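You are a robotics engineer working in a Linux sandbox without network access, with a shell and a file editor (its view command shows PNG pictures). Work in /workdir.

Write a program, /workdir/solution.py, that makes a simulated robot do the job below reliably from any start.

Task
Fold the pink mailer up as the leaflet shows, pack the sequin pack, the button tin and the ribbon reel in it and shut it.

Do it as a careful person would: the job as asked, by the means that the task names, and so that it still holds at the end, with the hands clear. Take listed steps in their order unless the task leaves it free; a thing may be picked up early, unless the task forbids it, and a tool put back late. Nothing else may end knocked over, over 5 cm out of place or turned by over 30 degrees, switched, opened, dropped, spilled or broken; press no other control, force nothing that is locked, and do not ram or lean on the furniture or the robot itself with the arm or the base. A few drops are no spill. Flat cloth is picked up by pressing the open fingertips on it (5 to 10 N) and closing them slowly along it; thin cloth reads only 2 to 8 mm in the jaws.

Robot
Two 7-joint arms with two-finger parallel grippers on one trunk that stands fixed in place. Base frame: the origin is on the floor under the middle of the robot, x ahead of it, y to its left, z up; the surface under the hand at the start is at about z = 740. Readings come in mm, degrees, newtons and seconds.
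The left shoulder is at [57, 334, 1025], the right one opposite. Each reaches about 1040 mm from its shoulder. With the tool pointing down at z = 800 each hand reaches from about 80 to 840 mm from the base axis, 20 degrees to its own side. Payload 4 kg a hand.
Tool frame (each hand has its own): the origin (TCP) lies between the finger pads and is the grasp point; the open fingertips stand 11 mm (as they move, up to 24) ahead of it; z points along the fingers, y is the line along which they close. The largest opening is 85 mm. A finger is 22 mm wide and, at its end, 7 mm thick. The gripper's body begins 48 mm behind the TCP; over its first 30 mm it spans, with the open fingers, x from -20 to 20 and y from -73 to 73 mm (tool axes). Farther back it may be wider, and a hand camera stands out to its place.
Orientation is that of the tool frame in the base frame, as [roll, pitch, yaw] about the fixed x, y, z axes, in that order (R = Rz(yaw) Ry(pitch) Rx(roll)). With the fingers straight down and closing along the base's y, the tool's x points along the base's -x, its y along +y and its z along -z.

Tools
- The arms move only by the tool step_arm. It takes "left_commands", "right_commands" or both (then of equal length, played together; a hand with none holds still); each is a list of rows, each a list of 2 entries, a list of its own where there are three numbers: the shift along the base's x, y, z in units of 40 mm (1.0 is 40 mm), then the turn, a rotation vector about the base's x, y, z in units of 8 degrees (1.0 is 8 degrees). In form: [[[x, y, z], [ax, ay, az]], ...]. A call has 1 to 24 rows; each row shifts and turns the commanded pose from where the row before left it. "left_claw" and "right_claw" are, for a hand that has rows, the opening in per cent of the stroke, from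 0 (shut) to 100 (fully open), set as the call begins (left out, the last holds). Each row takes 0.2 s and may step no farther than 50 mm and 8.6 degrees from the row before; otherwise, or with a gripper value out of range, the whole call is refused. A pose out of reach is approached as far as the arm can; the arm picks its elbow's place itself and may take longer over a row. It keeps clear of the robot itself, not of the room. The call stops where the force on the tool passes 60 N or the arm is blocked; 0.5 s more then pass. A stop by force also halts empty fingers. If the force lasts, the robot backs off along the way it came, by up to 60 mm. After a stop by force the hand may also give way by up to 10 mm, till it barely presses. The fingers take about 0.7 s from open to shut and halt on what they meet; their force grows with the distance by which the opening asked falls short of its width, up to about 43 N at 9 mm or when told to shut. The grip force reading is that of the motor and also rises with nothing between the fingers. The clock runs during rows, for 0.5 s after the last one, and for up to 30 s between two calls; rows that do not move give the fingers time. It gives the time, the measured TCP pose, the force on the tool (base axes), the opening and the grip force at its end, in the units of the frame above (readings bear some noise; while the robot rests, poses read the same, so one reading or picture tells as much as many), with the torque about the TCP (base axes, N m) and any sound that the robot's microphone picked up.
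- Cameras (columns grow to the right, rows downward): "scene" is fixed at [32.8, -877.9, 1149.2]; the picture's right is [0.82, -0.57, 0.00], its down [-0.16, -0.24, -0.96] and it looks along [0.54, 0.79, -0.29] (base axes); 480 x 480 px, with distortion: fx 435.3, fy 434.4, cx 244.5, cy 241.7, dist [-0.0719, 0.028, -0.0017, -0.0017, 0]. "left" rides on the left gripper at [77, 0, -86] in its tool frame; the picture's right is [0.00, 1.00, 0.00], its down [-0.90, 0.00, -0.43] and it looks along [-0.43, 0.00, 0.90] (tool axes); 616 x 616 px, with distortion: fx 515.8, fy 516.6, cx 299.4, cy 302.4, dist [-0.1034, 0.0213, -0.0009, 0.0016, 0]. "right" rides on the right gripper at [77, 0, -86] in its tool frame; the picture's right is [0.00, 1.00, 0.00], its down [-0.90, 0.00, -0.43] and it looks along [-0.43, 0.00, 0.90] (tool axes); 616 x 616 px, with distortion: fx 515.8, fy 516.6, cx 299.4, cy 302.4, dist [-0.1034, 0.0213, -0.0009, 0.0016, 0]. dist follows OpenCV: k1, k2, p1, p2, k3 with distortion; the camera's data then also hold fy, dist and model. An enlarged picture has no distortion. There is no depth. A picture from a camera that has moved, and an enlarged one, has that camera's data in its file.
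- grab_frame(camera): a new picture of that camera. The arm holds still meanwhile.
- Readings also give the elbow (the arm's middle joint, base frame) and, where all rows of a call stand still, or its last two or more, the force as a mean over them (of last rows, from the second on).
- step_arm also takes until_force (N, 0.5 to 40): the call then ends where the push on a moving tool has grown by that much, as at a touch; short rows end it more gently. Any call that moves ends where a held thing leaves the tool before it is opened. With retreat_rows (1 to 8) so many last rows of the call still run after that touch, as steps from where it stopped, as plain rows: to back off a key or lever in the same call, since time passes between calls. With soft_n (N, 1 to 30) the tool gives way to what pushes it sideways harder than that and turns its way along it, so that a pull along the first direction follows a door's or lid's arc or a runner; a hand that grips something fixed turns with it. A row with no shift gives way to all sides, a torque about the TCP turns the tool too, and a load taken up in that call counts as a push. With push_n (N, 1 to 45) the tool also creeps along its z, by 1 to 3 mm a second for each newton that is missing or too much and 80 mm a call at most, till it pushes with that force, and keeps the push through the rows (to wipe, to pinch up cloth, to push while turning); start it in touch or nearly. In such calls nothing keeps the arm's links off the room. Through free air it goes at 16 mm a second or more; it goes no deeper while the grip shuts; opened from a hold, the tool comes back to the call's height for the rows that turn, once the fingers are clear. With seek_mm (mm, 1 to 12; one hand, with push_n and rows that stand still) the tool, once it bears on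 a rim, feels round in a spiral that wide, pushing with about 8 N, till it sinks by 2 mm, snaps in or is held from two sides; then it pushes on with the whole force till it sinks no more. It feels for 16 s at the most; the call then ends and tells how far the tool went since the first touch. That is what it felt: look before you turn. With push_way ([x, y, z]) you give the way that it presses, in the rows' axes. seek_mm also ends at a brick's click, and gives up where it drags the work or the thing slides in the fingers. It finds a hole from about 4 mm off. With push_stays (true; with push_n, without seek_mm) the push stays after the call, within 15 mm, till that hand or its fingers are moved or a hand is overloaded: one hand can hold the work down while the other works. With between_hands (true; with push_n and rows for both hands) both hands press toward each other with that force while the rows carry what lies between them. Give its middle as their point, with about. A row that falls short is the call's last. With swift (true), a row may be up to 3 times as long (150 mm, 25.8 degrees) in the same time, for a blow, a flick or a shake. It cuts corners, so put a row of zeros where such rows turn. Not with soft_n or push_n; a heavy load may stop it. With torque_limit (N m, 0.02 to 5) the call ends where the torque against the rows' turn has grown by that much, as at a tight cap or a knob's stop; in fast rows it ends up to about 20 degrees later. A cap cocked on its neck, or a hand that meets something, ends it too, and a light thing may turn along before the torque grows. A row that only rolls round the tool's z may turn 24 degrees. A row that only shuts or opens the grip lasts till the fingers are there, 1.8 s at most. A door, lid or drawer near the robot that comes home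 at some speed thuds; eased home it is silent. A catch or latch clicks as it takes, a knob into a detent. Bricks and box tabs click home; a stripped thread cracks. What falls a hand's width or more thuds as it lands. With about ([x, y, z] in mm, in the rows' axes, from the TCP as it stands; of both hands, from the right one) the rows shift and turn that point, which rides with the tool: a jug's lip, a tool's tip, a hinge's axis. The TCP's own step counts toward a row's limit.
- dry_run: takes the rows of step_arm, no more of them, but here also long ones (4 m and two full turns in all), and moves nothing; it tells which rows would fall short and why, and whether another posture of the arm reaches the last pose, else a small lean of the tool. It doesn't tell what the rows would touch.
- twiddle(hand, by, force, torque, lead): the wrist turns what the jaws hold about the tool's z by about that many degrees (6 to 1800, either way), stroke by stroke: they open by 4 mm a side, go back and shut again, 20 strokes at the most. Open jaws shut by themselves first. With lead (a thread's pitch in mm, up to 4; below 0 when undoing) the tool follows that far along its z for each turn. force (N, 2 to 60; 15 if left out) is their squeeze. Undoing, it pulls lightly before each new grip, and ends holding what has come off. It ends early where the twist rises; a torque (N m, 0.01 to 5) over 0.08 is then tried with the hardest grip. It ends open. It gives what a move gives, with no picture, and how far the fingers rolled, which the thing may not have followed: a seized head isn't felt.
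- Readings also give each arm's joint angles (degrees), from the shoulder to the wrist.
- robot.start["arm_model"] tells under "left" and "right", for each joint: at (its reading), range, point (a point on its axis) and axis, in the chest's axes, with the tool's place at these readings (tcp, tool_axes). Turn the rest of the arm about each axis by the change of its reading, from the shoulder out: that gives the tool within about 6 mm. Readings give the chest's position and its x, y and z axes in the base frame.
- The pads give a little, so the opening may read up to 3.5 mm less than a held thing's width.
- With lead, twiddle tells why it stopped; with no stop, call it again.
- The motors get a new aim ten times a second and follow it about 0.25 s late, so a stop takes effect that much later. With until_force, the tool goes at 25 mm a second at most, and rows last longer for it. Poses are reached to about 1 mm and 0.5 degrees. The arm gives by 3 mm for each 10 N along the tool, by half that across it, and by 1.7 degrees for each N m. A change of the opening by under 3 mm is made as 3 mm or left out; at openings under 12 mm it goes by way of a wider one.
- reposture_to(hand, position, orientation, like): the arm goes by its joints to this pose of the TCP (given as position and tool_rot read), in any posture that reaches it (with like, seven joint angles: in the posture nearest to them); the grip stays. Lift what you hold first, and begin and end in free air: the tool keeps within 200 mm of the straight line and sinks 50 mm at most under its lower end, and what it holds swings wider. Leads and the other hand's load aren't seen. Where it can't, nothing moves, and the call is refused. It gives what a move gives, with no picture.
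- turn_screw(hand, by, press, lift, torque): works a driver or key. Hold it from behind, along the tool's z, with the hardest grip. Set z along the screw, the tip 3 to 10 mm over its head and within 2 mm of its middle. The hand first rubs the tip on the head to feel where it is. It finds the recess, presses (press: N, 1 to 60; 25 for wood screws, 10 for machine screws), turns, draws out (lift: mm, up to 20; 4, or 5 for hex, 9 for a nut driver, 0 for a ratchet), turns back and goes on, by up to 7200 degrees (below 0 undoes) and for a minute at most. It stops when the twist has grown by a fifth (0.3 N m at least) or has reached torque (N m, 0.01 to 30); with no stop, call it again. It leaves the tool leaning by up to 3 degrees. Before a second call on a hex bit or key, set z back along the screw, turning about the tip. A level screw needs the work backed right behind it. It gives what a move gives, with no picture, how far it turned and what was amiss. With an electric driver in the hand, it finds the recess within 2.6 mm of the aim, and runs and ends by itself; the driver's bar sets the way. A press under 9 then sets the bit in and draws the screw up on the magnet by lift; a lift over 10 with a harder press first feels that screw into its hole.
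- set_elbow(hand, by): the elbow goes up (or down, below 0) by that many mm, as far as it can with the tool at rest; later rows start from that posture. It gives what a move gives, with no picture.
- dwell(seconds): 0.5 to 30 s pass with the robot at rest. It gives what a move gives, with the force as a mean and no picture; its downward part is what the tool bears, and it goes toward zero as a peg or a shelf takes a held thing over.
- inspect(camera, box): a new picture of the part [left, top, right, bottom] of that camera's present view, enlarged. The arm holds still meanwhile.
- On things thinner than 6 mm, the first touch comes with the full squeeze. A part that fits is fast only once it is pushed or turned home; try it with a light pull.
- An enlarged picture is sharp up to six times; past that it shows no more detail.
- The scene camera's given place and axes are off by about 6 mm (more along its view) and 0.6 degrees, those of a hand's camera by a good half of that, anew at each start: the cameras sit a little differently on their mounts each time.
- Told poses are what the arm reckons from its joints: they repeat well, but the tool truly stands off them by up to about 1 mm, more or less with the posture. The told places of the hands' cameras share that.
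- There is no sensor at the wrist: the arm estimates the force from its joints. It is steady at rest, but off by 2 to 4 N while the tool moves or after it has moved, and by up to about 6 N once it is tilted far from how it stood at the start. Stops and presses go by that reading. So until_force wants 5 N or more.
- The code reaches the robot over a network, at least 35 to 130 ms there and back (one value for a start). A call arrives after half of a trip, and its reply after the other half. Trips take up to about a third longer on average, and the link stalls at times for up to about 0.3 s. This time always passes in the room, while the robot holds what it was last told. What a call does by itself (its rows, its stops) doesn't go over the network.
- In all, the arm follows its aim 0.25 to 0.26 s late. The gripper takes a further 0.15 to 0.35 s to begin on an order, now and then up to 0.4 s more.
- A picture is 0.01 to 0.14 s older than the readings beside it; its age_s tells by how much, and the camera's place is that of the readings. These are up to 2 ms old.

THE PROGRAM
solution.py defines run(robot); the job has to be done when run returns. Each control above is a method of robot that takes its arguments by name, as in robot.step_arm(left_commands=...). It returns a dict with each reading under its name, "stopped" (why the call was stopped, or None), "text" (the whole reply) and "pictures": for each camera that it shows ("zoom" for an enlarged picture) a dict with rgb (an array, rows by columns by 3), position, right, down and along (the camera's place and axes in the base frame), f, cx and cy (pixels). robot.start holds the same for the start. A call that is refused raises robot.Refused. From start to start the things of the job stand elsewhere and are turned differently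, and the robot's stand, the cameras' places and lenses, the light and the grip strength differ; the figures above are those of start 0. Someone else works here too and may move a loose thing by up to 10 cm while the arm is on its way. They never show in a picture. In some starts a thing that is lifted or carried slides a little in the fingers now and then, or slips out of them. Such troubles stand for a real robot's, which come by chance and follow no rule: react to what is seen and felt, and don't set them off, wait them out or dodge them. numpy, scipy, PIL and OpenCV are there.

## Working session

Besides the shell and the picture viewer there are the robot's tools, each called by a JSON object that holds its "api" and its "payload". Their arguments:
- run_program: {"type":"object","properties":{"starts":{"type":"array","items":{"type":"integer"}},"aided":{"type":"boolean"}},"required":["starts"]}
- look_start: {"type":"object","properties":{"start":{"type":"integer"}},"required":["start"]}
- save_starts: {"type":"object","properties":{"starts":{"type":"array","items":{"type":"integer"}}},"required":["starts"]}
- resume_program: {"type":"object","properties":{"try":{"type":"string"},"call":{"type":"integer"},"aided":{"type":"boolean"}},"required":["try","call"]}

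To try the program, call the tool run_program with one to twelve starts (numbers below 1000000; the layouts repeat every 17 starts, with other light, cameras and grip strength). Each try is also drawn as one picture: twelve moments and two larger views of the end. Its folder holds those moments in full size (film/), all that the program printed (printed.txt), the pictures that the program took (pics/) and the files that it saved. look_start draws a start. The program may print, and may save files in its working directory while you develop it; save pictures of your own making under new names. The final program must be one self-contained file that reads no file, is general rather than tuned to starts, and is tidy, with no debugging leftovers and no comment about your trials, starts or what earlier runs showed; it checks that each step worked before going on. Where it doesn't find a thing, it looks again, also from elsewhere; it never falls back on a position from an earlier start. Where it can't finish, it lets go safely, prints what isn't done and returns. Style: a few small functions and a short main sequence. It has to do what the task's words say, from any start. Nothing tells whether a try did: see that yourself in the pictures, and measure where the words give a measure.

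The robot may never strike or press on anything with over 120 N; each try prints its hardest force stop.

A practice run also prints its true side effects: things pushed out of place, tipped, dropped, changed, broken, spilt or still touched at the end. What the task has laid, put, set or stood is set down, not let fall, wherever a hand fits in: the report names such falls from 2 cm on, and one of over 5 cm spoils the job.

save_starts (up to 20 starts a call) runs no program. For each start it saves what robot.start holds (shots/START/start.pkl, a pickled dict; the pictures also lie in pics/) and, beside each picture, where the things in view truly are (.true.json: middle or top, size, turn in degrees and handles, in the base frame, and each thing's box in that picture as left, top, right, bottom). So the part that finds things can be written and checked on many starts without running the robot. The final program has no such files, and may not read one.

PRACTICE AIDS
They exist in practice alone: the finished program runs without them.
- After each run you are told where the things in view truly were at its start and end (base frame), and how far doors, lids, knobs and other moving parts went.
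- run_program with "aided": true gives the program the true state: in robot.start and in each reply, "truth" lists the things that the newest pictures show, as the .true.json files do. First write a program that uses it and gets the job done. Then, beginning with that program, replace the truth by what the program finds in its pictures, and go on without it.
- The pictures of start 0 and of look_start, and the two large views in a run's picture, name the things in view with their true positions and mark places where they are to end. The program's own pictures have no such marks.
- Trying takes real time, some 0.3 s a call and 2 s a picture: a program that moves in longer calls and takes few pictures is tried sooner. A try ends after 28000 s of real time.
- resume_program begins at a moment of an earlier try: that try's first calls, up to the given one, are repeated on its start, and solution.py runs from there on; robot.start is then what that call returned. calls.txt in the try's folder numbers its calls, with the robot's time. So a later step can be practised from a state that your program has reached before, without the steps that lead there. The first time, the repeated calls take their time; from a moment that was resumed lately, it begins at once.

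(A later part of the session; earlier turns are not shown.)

```bash
cd /workdir && cat src/00_geometry.py src/10_arms.py src/30_fold.py
```

```text
"""Fold the pink mailer, pack the three things in it and shut it.

Lengths are in mm, angles in degrees, poses are 4 x 4 matrices. The mailer's own frame lies on the
table under the middle of its floor, with x to the right and y toward the lid. A side is -1 (left)
or +1 (right) and also names the hand on that side.
"""
import cv2
import numpy as np
from scipy import ndimage
from scipy.optimize import least_squares
from scipy.spatial.transform import Rotation

LEFT, RIGHT = -1, 1
NAME = {LEFT: "left", RIGHT: "right"}
TABLE_Z = 740.0
CARD = 3.0


class Failed(Exception):
    """A step did not work, and trying it again has not helped."""


# ---------------------------------------------------------------- geometry

def unit(v):
    return np.asarray(v, float) / np.linalg.norm(v)


def shift(x=0.0, y=0.0, z=0.0):
    pose = np.eye(4)
    pose[:3, 3] = x, y, z
    return pose


def turn(x=0.0, y=0.0, z=0.0):
    pose = np.eye(4)
    pose[:3, :3] = Rotation.from_rotvec([x, y, z], degrees=True).as_matrix()
    return pose


def apply(pose, points):
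    return np.asarray(points, float) @ pose[:3, :3].T + pose[:3, 3]


def aim(tips, back, camera):
    """Pose of a hand from its fingertips, the way to its wrist and the way to its camera."""
    z = -unit(back)
    x = unit(camera - z * (z @ camera))
    pose = shift(*tips)
    pose[:3, :3] = np.column_stack([x, np.cross(z, x), z])
    return pose


def leaning(side, angle, y=0.0):
    """The way to the wrist of a hand that leans to its own side."""
    return side * np.sin(np.radians(angle)), y, np.cos(np.radians(angle))


def tip_reach(width):
    """How far the fingertips stand ahead of the TCP at this opening."""
    return np.sqrt(57.5 ** 2 - (width / 2 - 5.7) ** 2) - 33


# ---------------------------------------------------------------- the mailer

def make_panels():
    """name: (parent, point on the hinge, hinge axis, outline), all as the blank lies flat."""
    def mirrored(half):
        return half + [(-x, y) for x, y in half[::-1]]

    ear = [(95, 61.5), (145, 61.5), (149.5, 66), (149.5, 105), (125, 118.5), (95, 120)]
    wing = [(87, 125), (96, 126.5), (105, 131), (114, 138), (123, 147), (133, 160), (141, 173), (141, 211), (87, 231)]
    panels = {
        "floor": (None, (0, 0), (1, 0), mirrored([(98.2, -59), (98.2, 59)])),
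        "front": ("floor", (0, -59), (-1, 0), mirrored([(95, -121), (95, -59)])),
        "back": ("floor", (0, 59), (1, 0), mirrored([(95, 59), (95, 122)])),
        "lid": ("back", (0, 122), (1, 0), mirrored([(87, 122), (87, 236.3)])),
        "tuck": ("lid", (0, 236.3), (1, 0), mirrored([(82, 236.3), (82, 275), (77, 287), (64, 293.5)])),
    }
    for side, name in NAME.items():
        for part, parent, hinge, outline in (
                ("outer", "floor", 98.2, [(98.2, -60.3), (161.4, -60.3), (161.4, 60.3), (98.2, 60.3)]),
                ("top", f"{name} outer", 161.4, [(161.4, -56.5), (168.2, -56.5), (168.2, 56.5), (161.4, 56.5)]),
                ("inner", f"{name} top", 168.2, [(168.2, -56.5), (228.5, -53), (228.5, 53), (168.2, 56.5)]),
                ("front ear", "front", 95, [(x, -y) for x, y in ear[::-1]]),
                ("back ear", "back", 95, ear),
                ("wing", "lid", 87, wing)):
            panels[f"{name} {part}"] = parent, (side * hinge, 0), (0, -side), [(side * x, y) for x, y in outline[::side]]
    return panels


PANELS = make_panels()


class Mailer:
    """Where the mailer lies, and how far each of its creases is folded."""

    def __init__(self, x, y, yaw):
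        self.place = np.array([x, y, yaw], float)
        self.angles = dict.fromkeys(PANELS, 0.0)

    @property
    def pose(self):
        return shift(*self.place[:2], TABLE_Z) @ turn(z=self.place[2])

    def panel(self, name, changed=None):
        """Takes a panel from the flat blank to the base frame, with some angles changed if given."""
        parent, (x, y), axis, _ = PANELS[name]
        if parent is None:
            return self.pose
        angle = (changed or {}).get(name, self.angles[name])
        fold = shift(x, y, CARD / 2) @ turn(*np.multiply(axis, angle)) @ shift(-x, -y, -CARD / 2)
        return self.panel(parent, changed) @ fold

    def aim(self, tips, back, camera):
        return self.pose @ aim(tips, back, camera)


# ---------------------------------------------------------------- the arms

class Arms:
    """Moves the hands. A hand's pose has the tool's axes and lies between the two fingertips."""

    def __init__(self, robot):
        self.robot = robot
        self.reading = robot.start
        self.goal = {side: self.tcp(side) for side in NAME}
        self.width = {side: self.opening(side) for side in NAME}

    def read(self, side, what):
        return self.reading[f"{NAME[side]}_{what}"]

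    def opening(self, side):
        return float(np.clip(self.read(side, "gripper_width"), 0, 85))

    def tcp(self, side):
        pose = shift(*self.read(side, "position"))
        pose[:3, :3] = Rotation.from_euler("xyz", self.read(side, "tool_rot"), degrees=True).as_matrix()
        return pose

    def tips(self, side):
        return self.tcp(side) @ shift(z=tip_reach(self.opening(side)))

    def move(self, side, *path, width=None, **options):
        return self.move_both({side: path}, {} if width is None else {side: width}, **options)

    def move_both(self, paths, widths=None, step=45.0, least=1, **options):
        """Leads the hands through their poses, `step` mm a row at most. True if nothing stopped them."""
        self.width.update(widths or {})
        rows = {side: [] for side in paths}
        for k in range(max(map(len, paths.values()))):
            legs = {}
            for side, path in paths.items():
                old, new = self.goal[side], path[min(k, len(path) - 1)] @ shift(z=-tip_reach(self.width[side]))
                legs[side] = (new[:3, 3] - old[:3, 3], Rotation.from_matrix(new[:3, :3] @ old[:3, :3].T).as_rotvec(degrees=True))
                self.goal[side] = new
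            count = int(np.ceil(max(max(np.linalg.norm(way) / step, np.linalg.norm(angle) / 8.4, least)
                                    for way, angle in legs.values())))
            for side, (way, angle) in legs.items():
                rows[side] += [[list(way / count / 40), list(angle / count / 8)]] * count
        options.update({f"{NAME[side]}_claw": width / 0.85 for side, width in (widths or {}).items()})
        for first in range(0, max(map(len, rows.values())), 24):
            commands = {f"{NAME[side]}_commands": rows[side][first:first + 24] for side in rows}
            self.reading = self.robot.step_arm(**commands, **options)
            if self.reading["stopped"] or "out of reach" in self.reading["text"]:
                self.goal.update({side: self.tcp(side) for side in (NAME if self.reading["stopped"] else paths)})
                return False
        return True

    def here(self, side):
        """The pose that the hand was last sent to."""
        return self.goal[side] @ shift(z=tip_reach(self.width[side]))

    def grip(self, side, width):
        self.move(side, self.here(side), width=width, least=4)
        return self.opening(side)

    def settle(self, side, joints):
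        """Keeps the hand where it is, but brings the arm's joints back near these angles."""
        if np.abs(np.subtract(self.read(side, "joint angles"), joints)).max() > 12:
            goal = self.goal[side]
            self.reading = self.robot.reposture_to(
                hand=NAME[side], position=list(goal[:3, 3]), like=list(joints),
                orientation=list(Rotation.from_matrix(goal[:3, :3]).as_euler("xyz", degrees=True)))

    def wait(self, seconds):
        self.reading = self.robot.dwell(seconds=seconds)


# ---------------------------------------------------------------- folding

REST_JOINTS = (-62, 46, -52, 97, -14, 68, 114)
FRONT, UP = np.array([0, -1.0, 0]), np.array([0, 0, 1.0])
FINGERTIP = np.array([(sx * x, sy * y, z) for x, y, z in ((11, 3.3, 0), (11, 7, -2), (7, 13, -8))
                      for sx in (-1, 1) for sy in (-1, 1)])


def resting(box, side):
    """Where a hand waits: at its own side, with its camera on the mailer."""
    return box.aim((side * 225, -20, 200), leaning(side, 50), UP)


def rest(arms, box, side, clear=120):
    """Draws the hand back along its fingers, takes it to its own side and puts the elbow back in place."""
    arms.move(side, arms.here(side) @ shift(z=-clear), resting(box, side))
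    arms.move(side, resting(box, side), width=85)
    arms.settle(side, REST_JOINTS)


def pin(arms, box, side, x, y, back, camera=FRONT):
    """Presses the card on the table with the shut fingertips."""
    def at(z):
        return box.aim((x, y, z), back, camera)
    arms.move(side, at(20) @ shift(z=-130), at(20), width=0)
    arms.move(side, at(-15), step=9)


def unpin(arms, box, side):
    arms.move(side, shift(z=35) @ arms.here(side), step=18)
    rest(arms, box, side)


def against(box, name, changed, spot, back, camera):
    """The pose in which the fingertips touch the outside of a panel."""
    panel = box.panel(name, changed)
    pose = box.aim((0, 0, 0), back, camera)
    outward = -panel[:3, 2]
    pose[:3, 3] = apply(panel, (*spot, 0)) + outward * np.max(FINGERTIP @ pose[:3, :3].T @ -outward)
    return pose


def pry(arms, box, side, spot, heading, way, camera):
    """Gets the fingertips under a flap that lies flat, and lifts its edge. The other hand pins the card.

    The flap's edge faces toward `heading` at `spot`. One finger bears on the edge and lifts it by
    friction; the hand then rolls, so that the other finger, on the side `way`, gets below the edge.
    """
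    span = 23
    hand = aim((11, way * span / 2, 0), UP, np.array([camera, 0, 0]))
    pinned = arms.tips(-side)[:2, 3]

    def at(inward, up, yaw=-4, roll=-2, lean=0):
        edge = box.pose @ shift(*spot) @ turn(z=heading) @ shift(-inward, -way * span / 2, up)
        return edge @ turn(z=way * yaw) @ turn(y=lean) @ turn(x=-way * roll) @ hand
    arms.move(side, at(-14, 110), at(-14, 20), width=span - 3.3)
    arms.move(side, at(-6, -1), step=10)
    arms.move(side, at(8, -1), step=5)
    arms.move(side, at(9, 11), step=6)
    arms.move(side, at(9, 11, -4, 21), at(7.5, 11, 4, 21), at(7.5, 17, 4, 21, 30), least=2)
    box.place[:2] += arms.tips(-side)[:2, 3] - pinned
    arms.move(side, at(9, 25, 4, 21, 30), at(14, 33, 4, 10, 30), at(26, 38, 0, 0, 30), step=6)


def raise_front(arms, box):
    pin(arms, box, LEFT, 22, 36, leaning(LEFT, 25, 0.1), -FRONT)
    look(arms, box, RIGHT)
    pry(arms, box, RIGHT, (32, -121), -90, 1, 1)
    arc = [against(box, "front", {"front": angle}, (np.interp(angle, (60, 120), (32, 48)), -104),
                   (0.1, -np.interp(angle, (60, 120), (0.55, 0.3)), 1), FRONT)
           for angle in (60, 75, 90, 105, 120, 135, 151)]
    arms.move(RIGHT, *arc, step=12)
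    arms.wait(6)
    arms.move(RIGHT, *arc[:0:-1], step=20)
    box.angles["front"] = 85
    rest(arms, box, RIGHT)
    unpin(arms, box, LEFT)


def raise_back(arms, box):
    pin(arms, box, RIGHT, 15, 192, leaning(RIGHT, 20, -0.2))
    look(arms, box, LEFT)
    pry(arms, box, LEFT, (-141, 192), 180, 1, -1)
    arms.move(LEFT, *[against(box, "left wing", {"left wing": angle}, (-124, 192), leaning(LEFT, 30), UP)
                      for angle in (65, 85, 100)], step=12)
    arms.wait(1)

    def holding(back, wing, depth=0):
        panel = box.panel("left wing", {"back": back, "lid": 0, "left wing": wing})
        return panel @ aim((-111 + depth, 190, CARD / 2), (-1, 0, 0), -FRONT)
    arms.move(LEFT, arms.here(LEFT) @ shift(z=-70), holding(0, 62, -60), width=50)
    arms.move(LEFT, holding(0, 62), step=20)
    arms.grip(LEFT, 0)
    arms.move(RIGHT, shift(z=30) @ arms.here(RIGHT), shift(z=130) @ arms.here(RIGHT))
    pin(arms, box, RIGHT, 148, 10, leaning(RIGHT, 40))
    arc = [holding(back, np.interp(back, (0, 90, 150), (62, 0, -12))) for back in range(10, 151, 10)]
    arms.move(LEFT, *arc, step=25)
    arms.wait(6)
    arms.move(LEFT, *arc[:7:-1], holding(85, 0), step=25)
    arms.grip(LEFT, 30)
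    box.angles["back"] = 85
    rest(arms, box, LEFT, 70)
    unpin(arms, box, RIGHT)


def fold_ears(arms, box, side):
    pin(arms, box, -side, -side * 25, 0, leaning(-side, 25))
    look(arms, box, side)
    for end, wall in ((-1, "front"), (1, "back")):
        ear = f"{NAME[side]} {wall} ear"
        arc = [against(box, ear, {ear: angle}, (side * 133, end * 97),
                       leaning(side, np.interp(angle, (30, 120), (52, 35)), -end * np.interp(angle, (30, 120), (0, 0.25))), UP)
               for angle in (-15, 5, 25, 45, 65, 85, 105, 125, 143)]
        arms.move(side, arc[0] @ shift(z=-70), width=0)
        arms.move(side, *arc, step=15)
        arms.wait(5)
        arms.move(side, *arc[:3:-1], step=15)
        arms.move(side, arms.here(side) @ shift(z=-70))
        box.angles[ear] = 84
    rest(arms, box, side, 0)


def roll_side(arms, box, side):
    name = NAME[side]
    look(arms, box, side)
    pry(arms, box, side, (side * 228.5, 0), 90 - side * 90, side, -1)
    arms.move(side, *[box.aim((side * x, 0, z), leaning(side, 40), UP) for x, z in ((170, 36),)],
              *[against(box, f"{name} outer", {f"{name} outer": angle}, (side * 145, 0), leaning(side, 40), UP)
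                for angle in (50, 70, 90)], step=12)
    arms.wait(4)
    arms.move(side, shift(*box.pose[:3, 0] * side * 100) @ arms.here(side))

    def astride(x, z, lean, width):
        return box.aim((side * x, -5, z), leaning(side, lean), FRONT) @ shift(y=side * width / 2)
    arms.move(side, astride(215, 45, 60, 60), width=60)
    arms.move(side, astride(180, 40, 60, 60), astride(101, 40, 60, 60), astride(101, 40, 30, 60), step=15)
    for lean, z, width in ((12, 38, 45), (0, 32, 30), (0, 25, 18)):
        arms.move(side, astride(101, z, lean, width), width=width, least=3)
    arms.move(side, astride(100, 22, 0, 10), width=0, least=5)
    arms.grip(side, 40)
    rest(arms, box, side)
```

```bash
cd /workdir && cat dev/hooks.py dev/t1.py dev/build.sh dev/sheet.py && ls runs
```

```text
# ================= dev hooks
LOG=open('log.txt','w')
def log(*a):
    print(*a,file=LOG); LOG.flush()
def fmt(v,d=0): return ",".join(f"{x:.{d}f}" for x in v)
np.set_printoptions(suppress=True,precision=1,linewidth=200)
TRUE={'front wall':'front','back wall':'back','lid':'lid','tuck flap':'tuck'}
for _n in ('left','right'):
    TRUE.update({f'{_n} wall top':f'{_n} top',f'{_n} inner wall':f'{_n} inner',f'{_n} outer wall':f'{_n} outer',f'{_n} lid wing':f'{_n} wing',f'{_n} front ear':f'{_n} front ear',f'{_n} back ear':f'{_n} back ear'})
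def short(n): return {'front':'F','back':'B','lid':'lid','tuck':'tuck'}.get(n) or n[0].upper()+''.join(w[0] for w in n.split()[1:])
class Spy:
    """wraps the robot: logs calls with the truth"""
    def __init__(s,robot):
        s.robot=robot; s.start=robot.start; s.truth={}; s.fresh={}; s.box=None; s.n=0; s.quiet=False; s.last={}; s.note(robot.start); s.scene=robot.start.get('pictures',{}).get('scene'); s.films=set(); s.film=None
    def note(s,r):
        s.fresh={t['name']:t for t in r.get('truth',[])}; s.truth.update(s.fresh)
    def angles(s):
        return {v:s.truth['pink mailer '+k]['now'] for k,v in TRUE.items() if 'pink mailer '+k in s.truth}
    def place(s):
        m=s.truth['pink mailer']; x,y,yaw=*m['centre'][:2],m['yaw']
        P=[];Q=[]
        for k,p in (('left outer wall',(-98.2,0)),('right outer wall',(98.2,0)),('front wall',(0,-59)),('back wall',(0,59))):
            t=s.fresh.get('pink mailer '+k)
            if t: P.append(p); Q.append(t['pivot'][:2])
        P.append((0,0));Q.append((x,y))
        def res(v): return np.r_[(apply(shift(v[0],v[1])@turn(z=v[2]),np.c_[P,np.zeros(len(P))])[:,:2]-Q).ravel(),(v[2]-yaw)]
        return least_squares(res,[x,y,yaw]).x
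    def state(s):
        out=[]
        m=s.fresh.get('pink mailer')
        if m:
            v=(*m['centre'],m['yaw'],m['tilt'])
            if v!=s.last.get('M'): out.append('M'+fmt(v)); s.last['M']=v
        for k,v in TRUE.items():
            t=s.fresh.get('pink mailer '+k)
            if t and abs(t['now']-s.last.get(v,0))>=1: out.append(f"{short(v)}={t['now']:.0f}"); s.last[v]=t['now']
        return ' '.join(out)
    def __getattr__(s,name):
        f=getattr(s.robot,name)
        def call(**kw):
            import sys
            r=f(**kw); s.n+=1; s.note(r); s.reply=r
            fr=sys._getframe(1)
            while fr.f_code.co_name in ('move','move_both','wait','grip','settle','<listcomp>'): fr=fr.f_back
            tag=f"{s.n} {fr.f_code.co_name}"
            if 'left_position' in r and name not in('grab_frame','inspect'):
                inv=np.linalg.inv(s.box.pose) if s.box else np.eye(4); hs=[]
                for h in ('left','right'):
                    F=np.array(r[h+'_force'])
                    if h+'_commands' in kw or kw.get('hand')==h or np.linalg.norm(F)>8:
                        R=Rotation.from_euler('xyz',r[h+'_tool_rot'],degrees=True).as_matrix(); w=r[h+'_gripper_width']
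                        hs.append(f"{h[0]}({fmt(apply(inv,r[h+'_position']+R[:,2]*tip_reach(min(max(w,0),85))))}) F{fmt(inv[:3,:3]@F)}"+(f" w{w:.1f}" if h+'_claw' in kw else ''))
                ex=[l[:160] for l in r['text'].split('\n') if not l.startswith(('left_','right_','time','chest','left joints','right joints','stops so far'))]
                st=s.state()
                if not s.quiet or ex or st: log(tag,f"t{r['time']:.0f}",*hs,st,*ex)
                if s.film and s.film(fr.f_code.co_name,s.n): s.zoom()
            return r
        return call
    def save(s):
        import pickle
        pickle.dump(dict(place=s.place(),fresh=s.fresh,angles=s.angles(),pic=s.reply['pictures'],reading={k:v for k,v in s.reply.items() if k not in('pictures','truth')}),open(f'look{s.n:03d}.pkl','wb')); log(s.n,'look',s.state())
    def zoom(s,P=(0,0,60),half=190):
        p=s.scene or SCENE
        P=apply(s.box.pose,P); q=P-p['position']; z=q@p['along']; c=np.array([p['f']*(q@p['right'])/z+p['cx'],p['f']*(q@p['down'])/z+p['cy']])
        h=max(half*p['f']/z,40); c=np.clip(c,h,480-h)
        s.note(s.robot.inspect(camera='scene',box=[int(c[0]-h),int(c[1]-h),int(c[0]+h),int(c[1]+h)])); s.n+=1
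        st=s.state()
        if st: log(s.n,'zoom',st)
def true_look(arms,box,side=None,*a,**k):
    spy=arms.robot
    if not spy.truth: return
    if side: spy.grab_frame(camera=NAME[side]); spy.save()
    box.place[:]=spy.place(); box.angles.update(spy.angles())
def begin(robot,state=None):
    import pickle,os
    global SCENE
    spy=Spy(robot)
    s=int(os.getcwd().split('start')[-1]) if 'start' in os.getcwd() else 15
    if spy.scene is None:
        SCENE=pickle.load(open(f'/workdir/shots/{s%17}/start.pkl','rb'))['pictures']['scene']
    arms=Arms(spy)
    box=Mailer(*(spy.place() if 'pink mailer' in spy.truth else getattr(robot,'place',(530,0,-90)))); spy.box=box
    return spy,arms,box
look=true_look
def stages(arms,box):
    return dict(front=lambda:raise_front(arms,box),back=lambda:raise_back(arms,box),
      earsL=lambda:(fold_ears(arms,box,LEFT),look(arms,box,LEFT),unpin(arms,box,RIGHT)),
      earsR=lambda:fold_ears(arms,box,RIGHT),sideR=lambda:(roll_side(arms,box,RIGHT),look(arms,box,RIGHT),unpin(arms,box,LEFT)),
      sideL=lambda:(pin(arms,box,RIGHT,25,0,leaning(RIGHT,25)),roll_side(arms,box,LEFT),unpin(arms,box,RIGHT),look(arms,box,LEFT)))
def run(robot):
    spy,arms,box=begin(robot)
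    for s in NAME: rest(arms,box,s,0)
    for k,f in stages(arms,box).items():
        f(); log('STAGE',k,spy.n)
        if k in ('front','back'): look(arms,box,RIGHT)
#!/bin/bash
# build.sh test-file : sources + hooks + test
cd /workdir; cat src/[0-8]*.py dev/hooks.py "$1" > solution.py
import sys,glob,cv2,numpy as np
# sheet.py run [cols] [size] [pattern] [slice]
run=sorted(glob.glob('runs/*'))[-1] if sys.argv[1]=='last' else glob.glob('runs/'+sys.argv[1]+'*')[0]
cols=int(sys.argv[2]) if len(sys.argv)>2 else 3; size=int(sys.argv[3]) if len(sys.argv)>3 else 480
pat=sys.argv[4] if len(sys.argv)>4 else 'pics/*.png'
fs=[f for f in sorted(glob.glob(run+'/'+pat)) if 'pics/000_' not in f]
if len(sys.argv)>5: fs=eval('fs['+sys.argv[5]+']') if ':' in sys.argv[5] else [fs[int(i)] for i in sys.argv[5].split(',')]
ims=[]
for f in fs:
    im=cv2.imread(f); im=cv2.resize(im,(size,size),interpolation=cv2.INTER_AREA)
    im=(255*(im/255.)**0.75).astype(np.uint8)
    cv2.putText(im,f.split('/')[-1][:-4],(4,14),0,0.5,(0,255,255),1); ims.append(im)
while len(ims)%cols: ims.append(np.zeros_like(ims[0]))
cv2.imwrite('dev/a.png',np.vstack([np.hstack(ims[i:i+cols]) for i in range(0,len(ims),cols)]))
print(run,len(fs))
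002_start0
003_start0
004_start15
005_start15
006_start15
007_start15
008_start15
009_start15
010_start15
011_start15
012_start15
013_start15
014_start0
014_start11
014_start15
```

```bash
cd /workdir && awk '/STAGE back/{f=1} f' runs/014_start11/log.txt | cut -c1-200 | head -90
```

```text
STAGE back 54
55 look 
56 pin t130 r(25,0,19) F4,1,-3 w0.0 
57 pin t131 r(25,0,3) F14,-7,38 M440,41,741,-100,0
58 look 
59 fold_ears t134 l(-183,-98,68) F0,1,1 w0.0 r(25,0,3) F14,-7,39 
60 fold_ears t139 l(-69,-46,48) F-2,-0,1 r(25,0,3) F14,-7,38 F=62 Lfe=140
61 fold_ears t144 r(24,0,3) F13,-6,38 F=61 Lfe=138
62 fold_ears t146 l(-122,-47,48) F1,1,1 r(24,0,3) F14,-7,39 F=60 Lfe=80
63 fold_ears t148 l(-172,-39,97) F-0,-1,1 r(24,0,3) F13,-6,38 M440,42,741,-100,0
64 fold_ears t149 l(-183,90,78) F1,-1,1 w0.0 r(24,0,3) F13,-6,38 
65 fold_ears t154 l(-71,33,43) F0,-1,3 r(24,1,3) F12,-6,38 M441,42,741,-100,0 B=73 lid=-0 Lw=16 Lbe=135
66 fold_ears t159 r(24,1,3) F12,-6,38 
67 fold_ears t161 l(-121,35,43) F0,-0,-1 r(24,1,3) F12,-6,38 Lbe=78
68 fold_ears t162 l(-171,28,93) F0,0,-1 r(24,1,3) F12,-6,38 
69 rest t164 l(-225,-21,200) F-1,1,1 r(24,1,3) F12,-6,38 
70 rest t166 l(-224,-20,200) F1,1,2 w84.8 r(23,1,3) F12,-6,38 
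71 look 
72 unpin t167 r(26,-1,19) F2,2,-1 
73 rest t171 r(225,-20,200) F5,1,-2 
74 rest t172 r(225,-20,199) F5,1,-1 w85.2 
75 rest t173 r(225,-20,200) F5,1,-1 
STAGE earsL 75
76 pin t177 l(-24,0,19) F-1,-0,0 w0.0 
77 pin t178 l(-25,1,3) F-7,-9,41 
78 look 
79 fold_ears t180 l(-24,1,3) F-7,-9,41 r(191,-80,97) F6,3,-1 w0.0  right hand out of reach, approached as far as the arm can: row 4 (row 4: joint 4 at its end (1 is at the shoulder); short by 40.0 mm 
80 fold_ears t182 l(-24,1,3) F-7,-9,41 r(181,-81,86) F6,0,-2  right hand out of reach, approached as far as the arm can: row 2 (row 2: joint 4 at its end (1 is at the shoulder); short by 15.0 mm and 0
81 fold_ears t187 l(-24,1,3) F-6,-8,41 M441,41,741,-100,0
82 fold_ears t194 l(-24,1,3) F-6,-8,41 r(123,-53,49) F4,1,-1 
83 fold_ears t195 l(-24,1,3) F-6,-8,41 r(172,-45,97) F6,1,-3 
84 fold_ears t198 l(-24,1,3) F-6,-8,40 r(183,95,72) F4,1,-2 w0.0 
85 fold_ears t202 l(-24,2,3) F-5,-8,40 r(70,41,46) F4,0,-2 Rbe=142
86 fold_ears t208 l(-23,2,3) F-5,-7,40 
87 fold_ears t210 l(-23,2,3) F-5,-7,40 r(122,43,46) F4,-0,-2 B=71 Rbe=82
88 fold_ears t211 l(-23,2,3) F-5,-7,40 r(172,36,94) F3,0,-1 
89 rest t213 l(-23,2,3) F-5,-7,41 r(226,-20,199) F4,2,-3 
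90 rest t214 l(-23,2,3) F-5,-7,40 r(226,-19,199) F4,2,-2 w85.2 M442,41,741,-100,0
91 rest t215 l(-23,2,3) F-5,-7,40 r(225,-19,200) F4,2,-2 
STAGE earsR 91
92 look 
93 pry t218 l(-24,1,3) F-5,-6,40 r(254,-0,20) F3,1,-2 w19.6 
94 pry t219 l(-24,1,3) F-5,-6,40 r(246,-0,0) F3,-0,4 
95 pry t220 l(-24,1,3) F-5,-6,40 r(241,-1,0) F17,2,8 
96 pry t221 l(-24,1,3) F-6,-6,40 r(240,-1,10) F16,2,-1 Rt=5 Ri=5
97 pry t224 l(-24,1,3) F-6,-6,40 r(231,3,8) F11,2,-1 Rt=10 Ri=10
98 pry t226 l(-24,1,3) F-5,-5,40 r(212,1,32) F5,-0,-4 Rt=30 Ri=14 Ro=2
99 roll_side t229 l(-24,1,3) F-5,-6,40 r(108,1,48) F7,1,-2 Rt=133 Ri=8
100 roll_side t233 l(-24,1,3) F-5,-6,40 
101 roll_side t234 l(-24,1,3) F-5,-6,39 r(208,0,49) F6,2,-2 Rt=76 Ri=1 Ro=0
102 roll_side t238 l(-24,1,3) F-4,-6,40 r(200,-3,71) F5,1,-3 w59.6 
103 roll_side t241 l(-24,1,3) F-4,-6,39 r(75,-3,55) F5,-0,-0 Rt=143 Ri=6 Rbe=86
104 roll_side t242 l(-24,2,3) F-3,-6,39 r(79,-3,42) F3,1,-1 w44.8 
105 roll_side t243 l(-24,2,3) F-3,-6,39 r(86,-3,31) F4,-0,-0 w29.6 Rt=148 Rbe=89
106 roll_side t245 l(-24,2,3) F-4,-6,39 r(91,-3,24) F2,1,-0 w17.6 Rt=154 Rbe=95
107 roll_side t247 l(-24,2,3) F-4,-6,40 r(96,-3,22) F3,1,1 w0.0 M442,40,741,-100,0 Rt=158 Rbe=98
108 roll_side t249 l(-24,2,3) F-4,-6,39 r(95,-3,21) F3,-1,2 w40.0 Rt=153 Ri=5 Rbe=92
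109 rest t253 l(-24,2,3) F-3,-6,39 r(225,-18,200) F5,-1,-1 Rbe=82
110 rest t254 l(-24,2,3) F-3,-6,39 r(225,-18,200) F4,1,-3 w85.2 
111 rest t256 l(-24,2,3) F-3,-6,39 r(225,-20,199) F5,1,-1 
112 look 
113 unpin t257 l(-26,-1,19) F-0,-1,-1 M442,41,741,-100,0
114 rest t261 l(-225,-20,200) F-0,-1,0 Rt=91 Ri=1
115 rest t262 l(-224,-20,199) F-2,-1,1 w84.8 
STAGE sideR 115
116 pin t266 r(25,0,20) F4,2,-1 w0.0 
117 pin t268 r(26,1,3) F12,-4,38 
118 look 
119 pry t271 l(-255,-1,20) F1,1,2 w19.6 r(26,1,3) F12,-4,38 
120 pry t272 l(-248,-1,0) F0,0,7 r(26,1,3) F12,-4,38 
121 pry t273 l(-242,-2,0) F-14,-1,7 r(26,1,3) F13,-4,38 
122 pry t275 l(-240,-2,11) F-12,0,2 r(26,1,3) F12,-4,38 Lt=4 Li=5
123 pry t277 l(-233,1,8) F-7,1,3 r(26,1,3) F12,-4,38 Lt=9 Li=9
124 pry t279 l(-213,-0,31) F-1,0,0 r(26,1,3) F12,-4,38 Lt=12 Li=11 Lo=15
125 roll_side t282 l(-109,-0,47) F-2,-3,-2 r(26,1,3) F12,-4,38 Lt=9 Li=1 Lo=90 Lfe=90 Lbe=89
126 roll_side t287 r(26,1,3) F12,-4,38 M442,42,741,-100,0
127 roll_side t289 l(-207,-0,47) F2,-1,1 r(26,1,3) F11,-3,37 Lo=48 Lbe=78
128 roll_side t291 l(-198,-5,70) F2,2,-1 w59.6 r(26,1,3) F11,-3,38 Lfe=80
129 roll_side t295 l(-74,-5,56) F-3,0,5 r(25,1,3) F11,-3,37 M443,42,741,-100,0 B=69 Lt=44 Li=25 Lo=102 Lfe=118 Lbe=136
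130 roll_side t297 l(-69,-5,56) F5,-4,28 w48.0 r(26,2,3) F10,-3,36 B=65 Lt=27 Li=62 Lbe=132
131 roll_side t298 l(-69,-5,59) F7,-10,56 w36.8 r(25,2,3) F10,-2,35 B=64 Lt=18 Li=73 Lfe=116 Lbe=130
132 roll_side t299 l(-71,-3,63) F-7,-2,10 w24.4 r(25,3,4) F6,0,5 M443,39,741,-100,0 Lt=17 Li=75 Lbe=126 stopped in row 2 (left hand): the force on the tool passed its limit at 64 N (the readings are f
133 roll_side t300 l(-72,-2,66) F-3,-0,10 w14.8 M444,36,741,-100,0 F=61 B=63 Lt=30 Li=59 Lfe=115 Lbe=120 stopped in row 5 (left hand): the force on the tool passed its limit at 77 N (the readings are 
134 roll_side t308 l(-72,-2,67) F1,-0,9 w42.0 M444,35,741,-100,0 F=60 Lt=36 Li=55 Lo=95 Lfe=102 Lbe=103
135 rest t309 l(-77,-5,154) F1,-1,1 Lt=21 Li=41 Lfe=80 stopped in row 3 (left hand): the held thing left the tool; the commanded pose is now the measured one
136 rest t312 l(-225,-21,200) F1,-1,-1 w85.2 Lo=58 Lbe=79
137 rest t314 l(-225,-20,200) F3,-2,-0 
138 unpin t316 r(26,3,40) F4,2,-1 
139 rest t319 r(225,-19,201) F6,0,-0 
140 rest t321 r(225,-19,200) F5,-0,-1 w85.2 
```

```bash
cd /workdir && for s in 15 0; do echo == $s; awk '/STAGE back/{f=1} /STAGE earsR/{f=0} f' runs/014_start$s/log.txt | grep fold_ears | sed -E 's/ [lr]\(-?2[3-6],-?[0-9],[23]\) F[-0-9,]+//' | cut -c1-170; done; ls runs/014_start11 runs/014_start11/film; cat runs/014_start11/calls.txt | sed -n 58,64p | cut -c1-200
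```

```text
== 15
60 fold_ears t130 l(-182,-89,80) F-1,2,0 w0.0 
61 fold_ears t134 l(-72,-31,43) F-1,-1,0 M549,-5,741,-99,0 F=118 B=80 Lfe=2
62 fold_ears t139 
63 fold_ears t141 l(-121,-33,42) F1,2,-1 F=99 Lfe=11
64 fold_ears t142 l(-171,-26,92) F1,-0,-1 F=84 Lfe=6
65 fold_ears t144 l(-184,91,79) F-1,0,-0 w0.0 
66 fold_ears t148 l(-72,34,44) F-1,-1,1 B=82 Lbe=-1
67 fold_ears t154 
68 fold_ears t156 l(-122,36,44) F0,-0,-0 
69 fold_ears t158 l(-170,29,93) F1,1,-0 M549,-4,741,-99,0
81 fold_ears t175 r(183,-89,78) F0,0,2 w0.0 
82 fold_ears t180 l(-32,19,4) F-8,9,28 r(73,-35,43) F6,-7,2 M565,0,743,-92,1 F=104 B=80 Lt=1 Lfe=5 Rt=2 Ro=-3 Rfe=18
83 fold_ears t185 l(-31,19,4) F-8,9,28 M565,0,742,-91,1 F=106 Rfe=15
84 fold_ears t188 l(-28,17,3) F-5,8,27 r(120,-33,42) F1,0,1 M564,-3,741,-90,0 F=89 Lfe=4 Rt=1 Ro=0 Rfe=8
85 fold_ears t189 l(-28,17,3) F-6,8,27 r(171,-27,92) F1,-0,-1 F=84 Rfe=7
86 fold_ears t190 l(-28,17,3) F-5,8,27 r(182,91,78) F2,-2,1 w0.0 
87 fold_ears t194 l(-28,17,3) F-5,8,27 r(70,34,44) F1,-0,-1 
88 fold_ears t200 l(-28,17,3) F-5,7,27 
89 fold_ears t202 l(-28,17,3) F-5,7,27 r(121,36,44) F0,-0,1 
90 fold_ears t203 l(-28,17,3) F-5,7,28 r(171,29,93) F-1,-0,0 
== 0
60 fold_ears t127 l(-182,-89,79) F2,-1,-2 w0.0 r(25,0,4) F11,-8,30 
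61 fold_ears t131 l(-71,-33,42) F-2,-3,0 r(25,8,4) F7,0,26 M519,143,741,-101,0 F=120 B=80 Lfe=2
62 fold_ears t137 r(24,8,4) F7,0,27 
63 fold_ears t139 l(-121,-34,42) F1,-4,1 r(24,8,4) F7,0,27 F=109 Lfe=5
64 fold_ears t140 l(-170,-27,91) F-0,-3,-2 r(24,8,4) F7,0,27 F=84 Lfe=6
65 fold_ears t142 l(-183,90,80) F-1,-1,-1 w0.0 r(24,8,4) F7,0,27 
66 fold_ears t146 l(-71,33,45) F3,-0,-0 r(24,8,4) F6,1,26 M520,143,741,-101,0 B=74 Lbe=50
67 fold_ears t152 r(24,8,4) F6,1,26 M519,143,741,-101,0
68 fold_ears t154 l(-121,35,44) F2,-1,-0 r(24,8,4) F6,1,26 
69 fold_ears t156 l(-170,29,92) F1,-0,-2 r(24,8,4) F6,1,26 
81 fold_ears t174 r(182,-89,80) F2,-1,-1 w0.0 
82 fold_ears t178 l(-31,16,4) F-7,7,34 r(73,-38,45) F7,-9,3 M534,146,743,-94,1 F=105 Lt=2 Lfe=5 Rt=3 Ro=-3 Rfe=17
83 fold_ears t184 l(-31,16,3) F-7,7,33 r(73,-36,44) F6,-6,1 M534,146,742,-94,1 F=108 Lfe=4 Rfe=13
84 fold_ears t186 l(-30,15,3) F-5,7,31 r(122,-33,43) F1,-1,-0 M534,145,741,-94,0 F=94 Rt=1 Ro=0 Rfe=8
85 fold_ears t187 l(-30,15,3) F-5,7,31 r(171,-27,92) F2,-1,-1 F=84 Rfe=5
86 fold_ears t189 l(-30,15,3) F-5,6,31 r(183,95,74) F1,-0,-2 w0.0 
87 fold_ears t194 l(-29,15,3) F-5,6,31 r(72,40,47) F0,-1,-1 
88 fold_ears t199 l(-29,14,3) F-5,6,31 M533,145,741,-94,0
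89 fold_ears t202 l(-29,14,3) F-5,6,31 r(122,41,47) F1,-1,-2 
90 fold_ears t203 l(-29,14,3) F-4,6,31 r(171,34,96) F2,-2,-2 
runs/014_start11:
calls.txt
film
film.png
log.txt
look009.pkl
look025.pkl
look028.pkl
look055.pkl
look058.pkl
look071.pkl
look078.pkl
look092.pkl
look112.pkl
look118.pkl
look142.pkl
pics
printed.txt
solution.py

runs/014_start11/film:
00_0s.png
01_18s.png
02_38s.png
03_60s.png
04_76s.png
05_97s.png
06_130s.png
07_159s.png
08_193s.png
09_233s.png
10_275s.png
11_322s.png
58 131.5 s grab_frame
59 134.2 s step_arm
60 138.6 s step_arm
61 144.3 s dwell
62 146.5 s step_arm
63 147.5 s step_arm
64 148.9 s step_arm
```

```bash
cd /workdir && awk '/STAGE back/{exit} {print}' runs/014_start11/log.txt | grep -E "F=|B=|lid=" | sed -E 's/ [lr]\([-0-9,]+\) F[-0-9,]+//g' | cut -c1-170; echo; awk '/STAGE back/{exit} {print}' runs/014_start0/log.txt | grep -E "F=|B=|lid=" | sed -E 's/ [lr]\([-0-9,]+\) F[-0-9,]+//g' | cut -c1-170
```

```text
13 pry t25 M437,39,742,-103,0 F=8
14 pry t29 M438,38,743,-102,1 F=12 B=1
15 pry t30 M441,37,742,-102,0 F=28 right hand out of reach, approached as far as the arm can: row 4 (row 4: the arm would meet the robot's body; short by 5.0 mm and 4.0 d
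16 raise_front t31 F=29 right hand out of reach, approached as far as the arm can: row 1 (row 1: the arm would meet the robot's body; short by 10.0 mm and 4.0 degrees)
18 raise_front t41 M444,36,741,-101,0 F=94 B=0 right hand out of reach, approached as far as the arm can: row 10 (row 10: the arm would meet the robot's body; short by 8.
19 rest t45 F=67
46 raise_back t109 M440,42,742,-100,1 lid=2 Lw=-1 Lbe=-5 Rbe=-5
48 rest t114 B=82

13 pry t24 M505,137,742,-97,0 F=8
14 pry t26 M507,137,742,-97,1 F=11
15 pry t28 M509,137,742,-97,0 F=44
16 raise_front t32 M510,137,741,-97,0 F=141 Lfe=-10 Rfe=-10
17 raise_front t38 F=143 Lfe=-19 Rfe=-19
18 raise_front t40 F=84 Lfe=-6 Rfe=-6
47 raise_back t104 M508,145,743,-96,1 lid=3 Lw=-1 Lbe=-4 Rbe=-4
48 raise_back t107 w30.1 M508,145,742,-96,0 lid=1 Lw=4
49 rest t109 B=82
```

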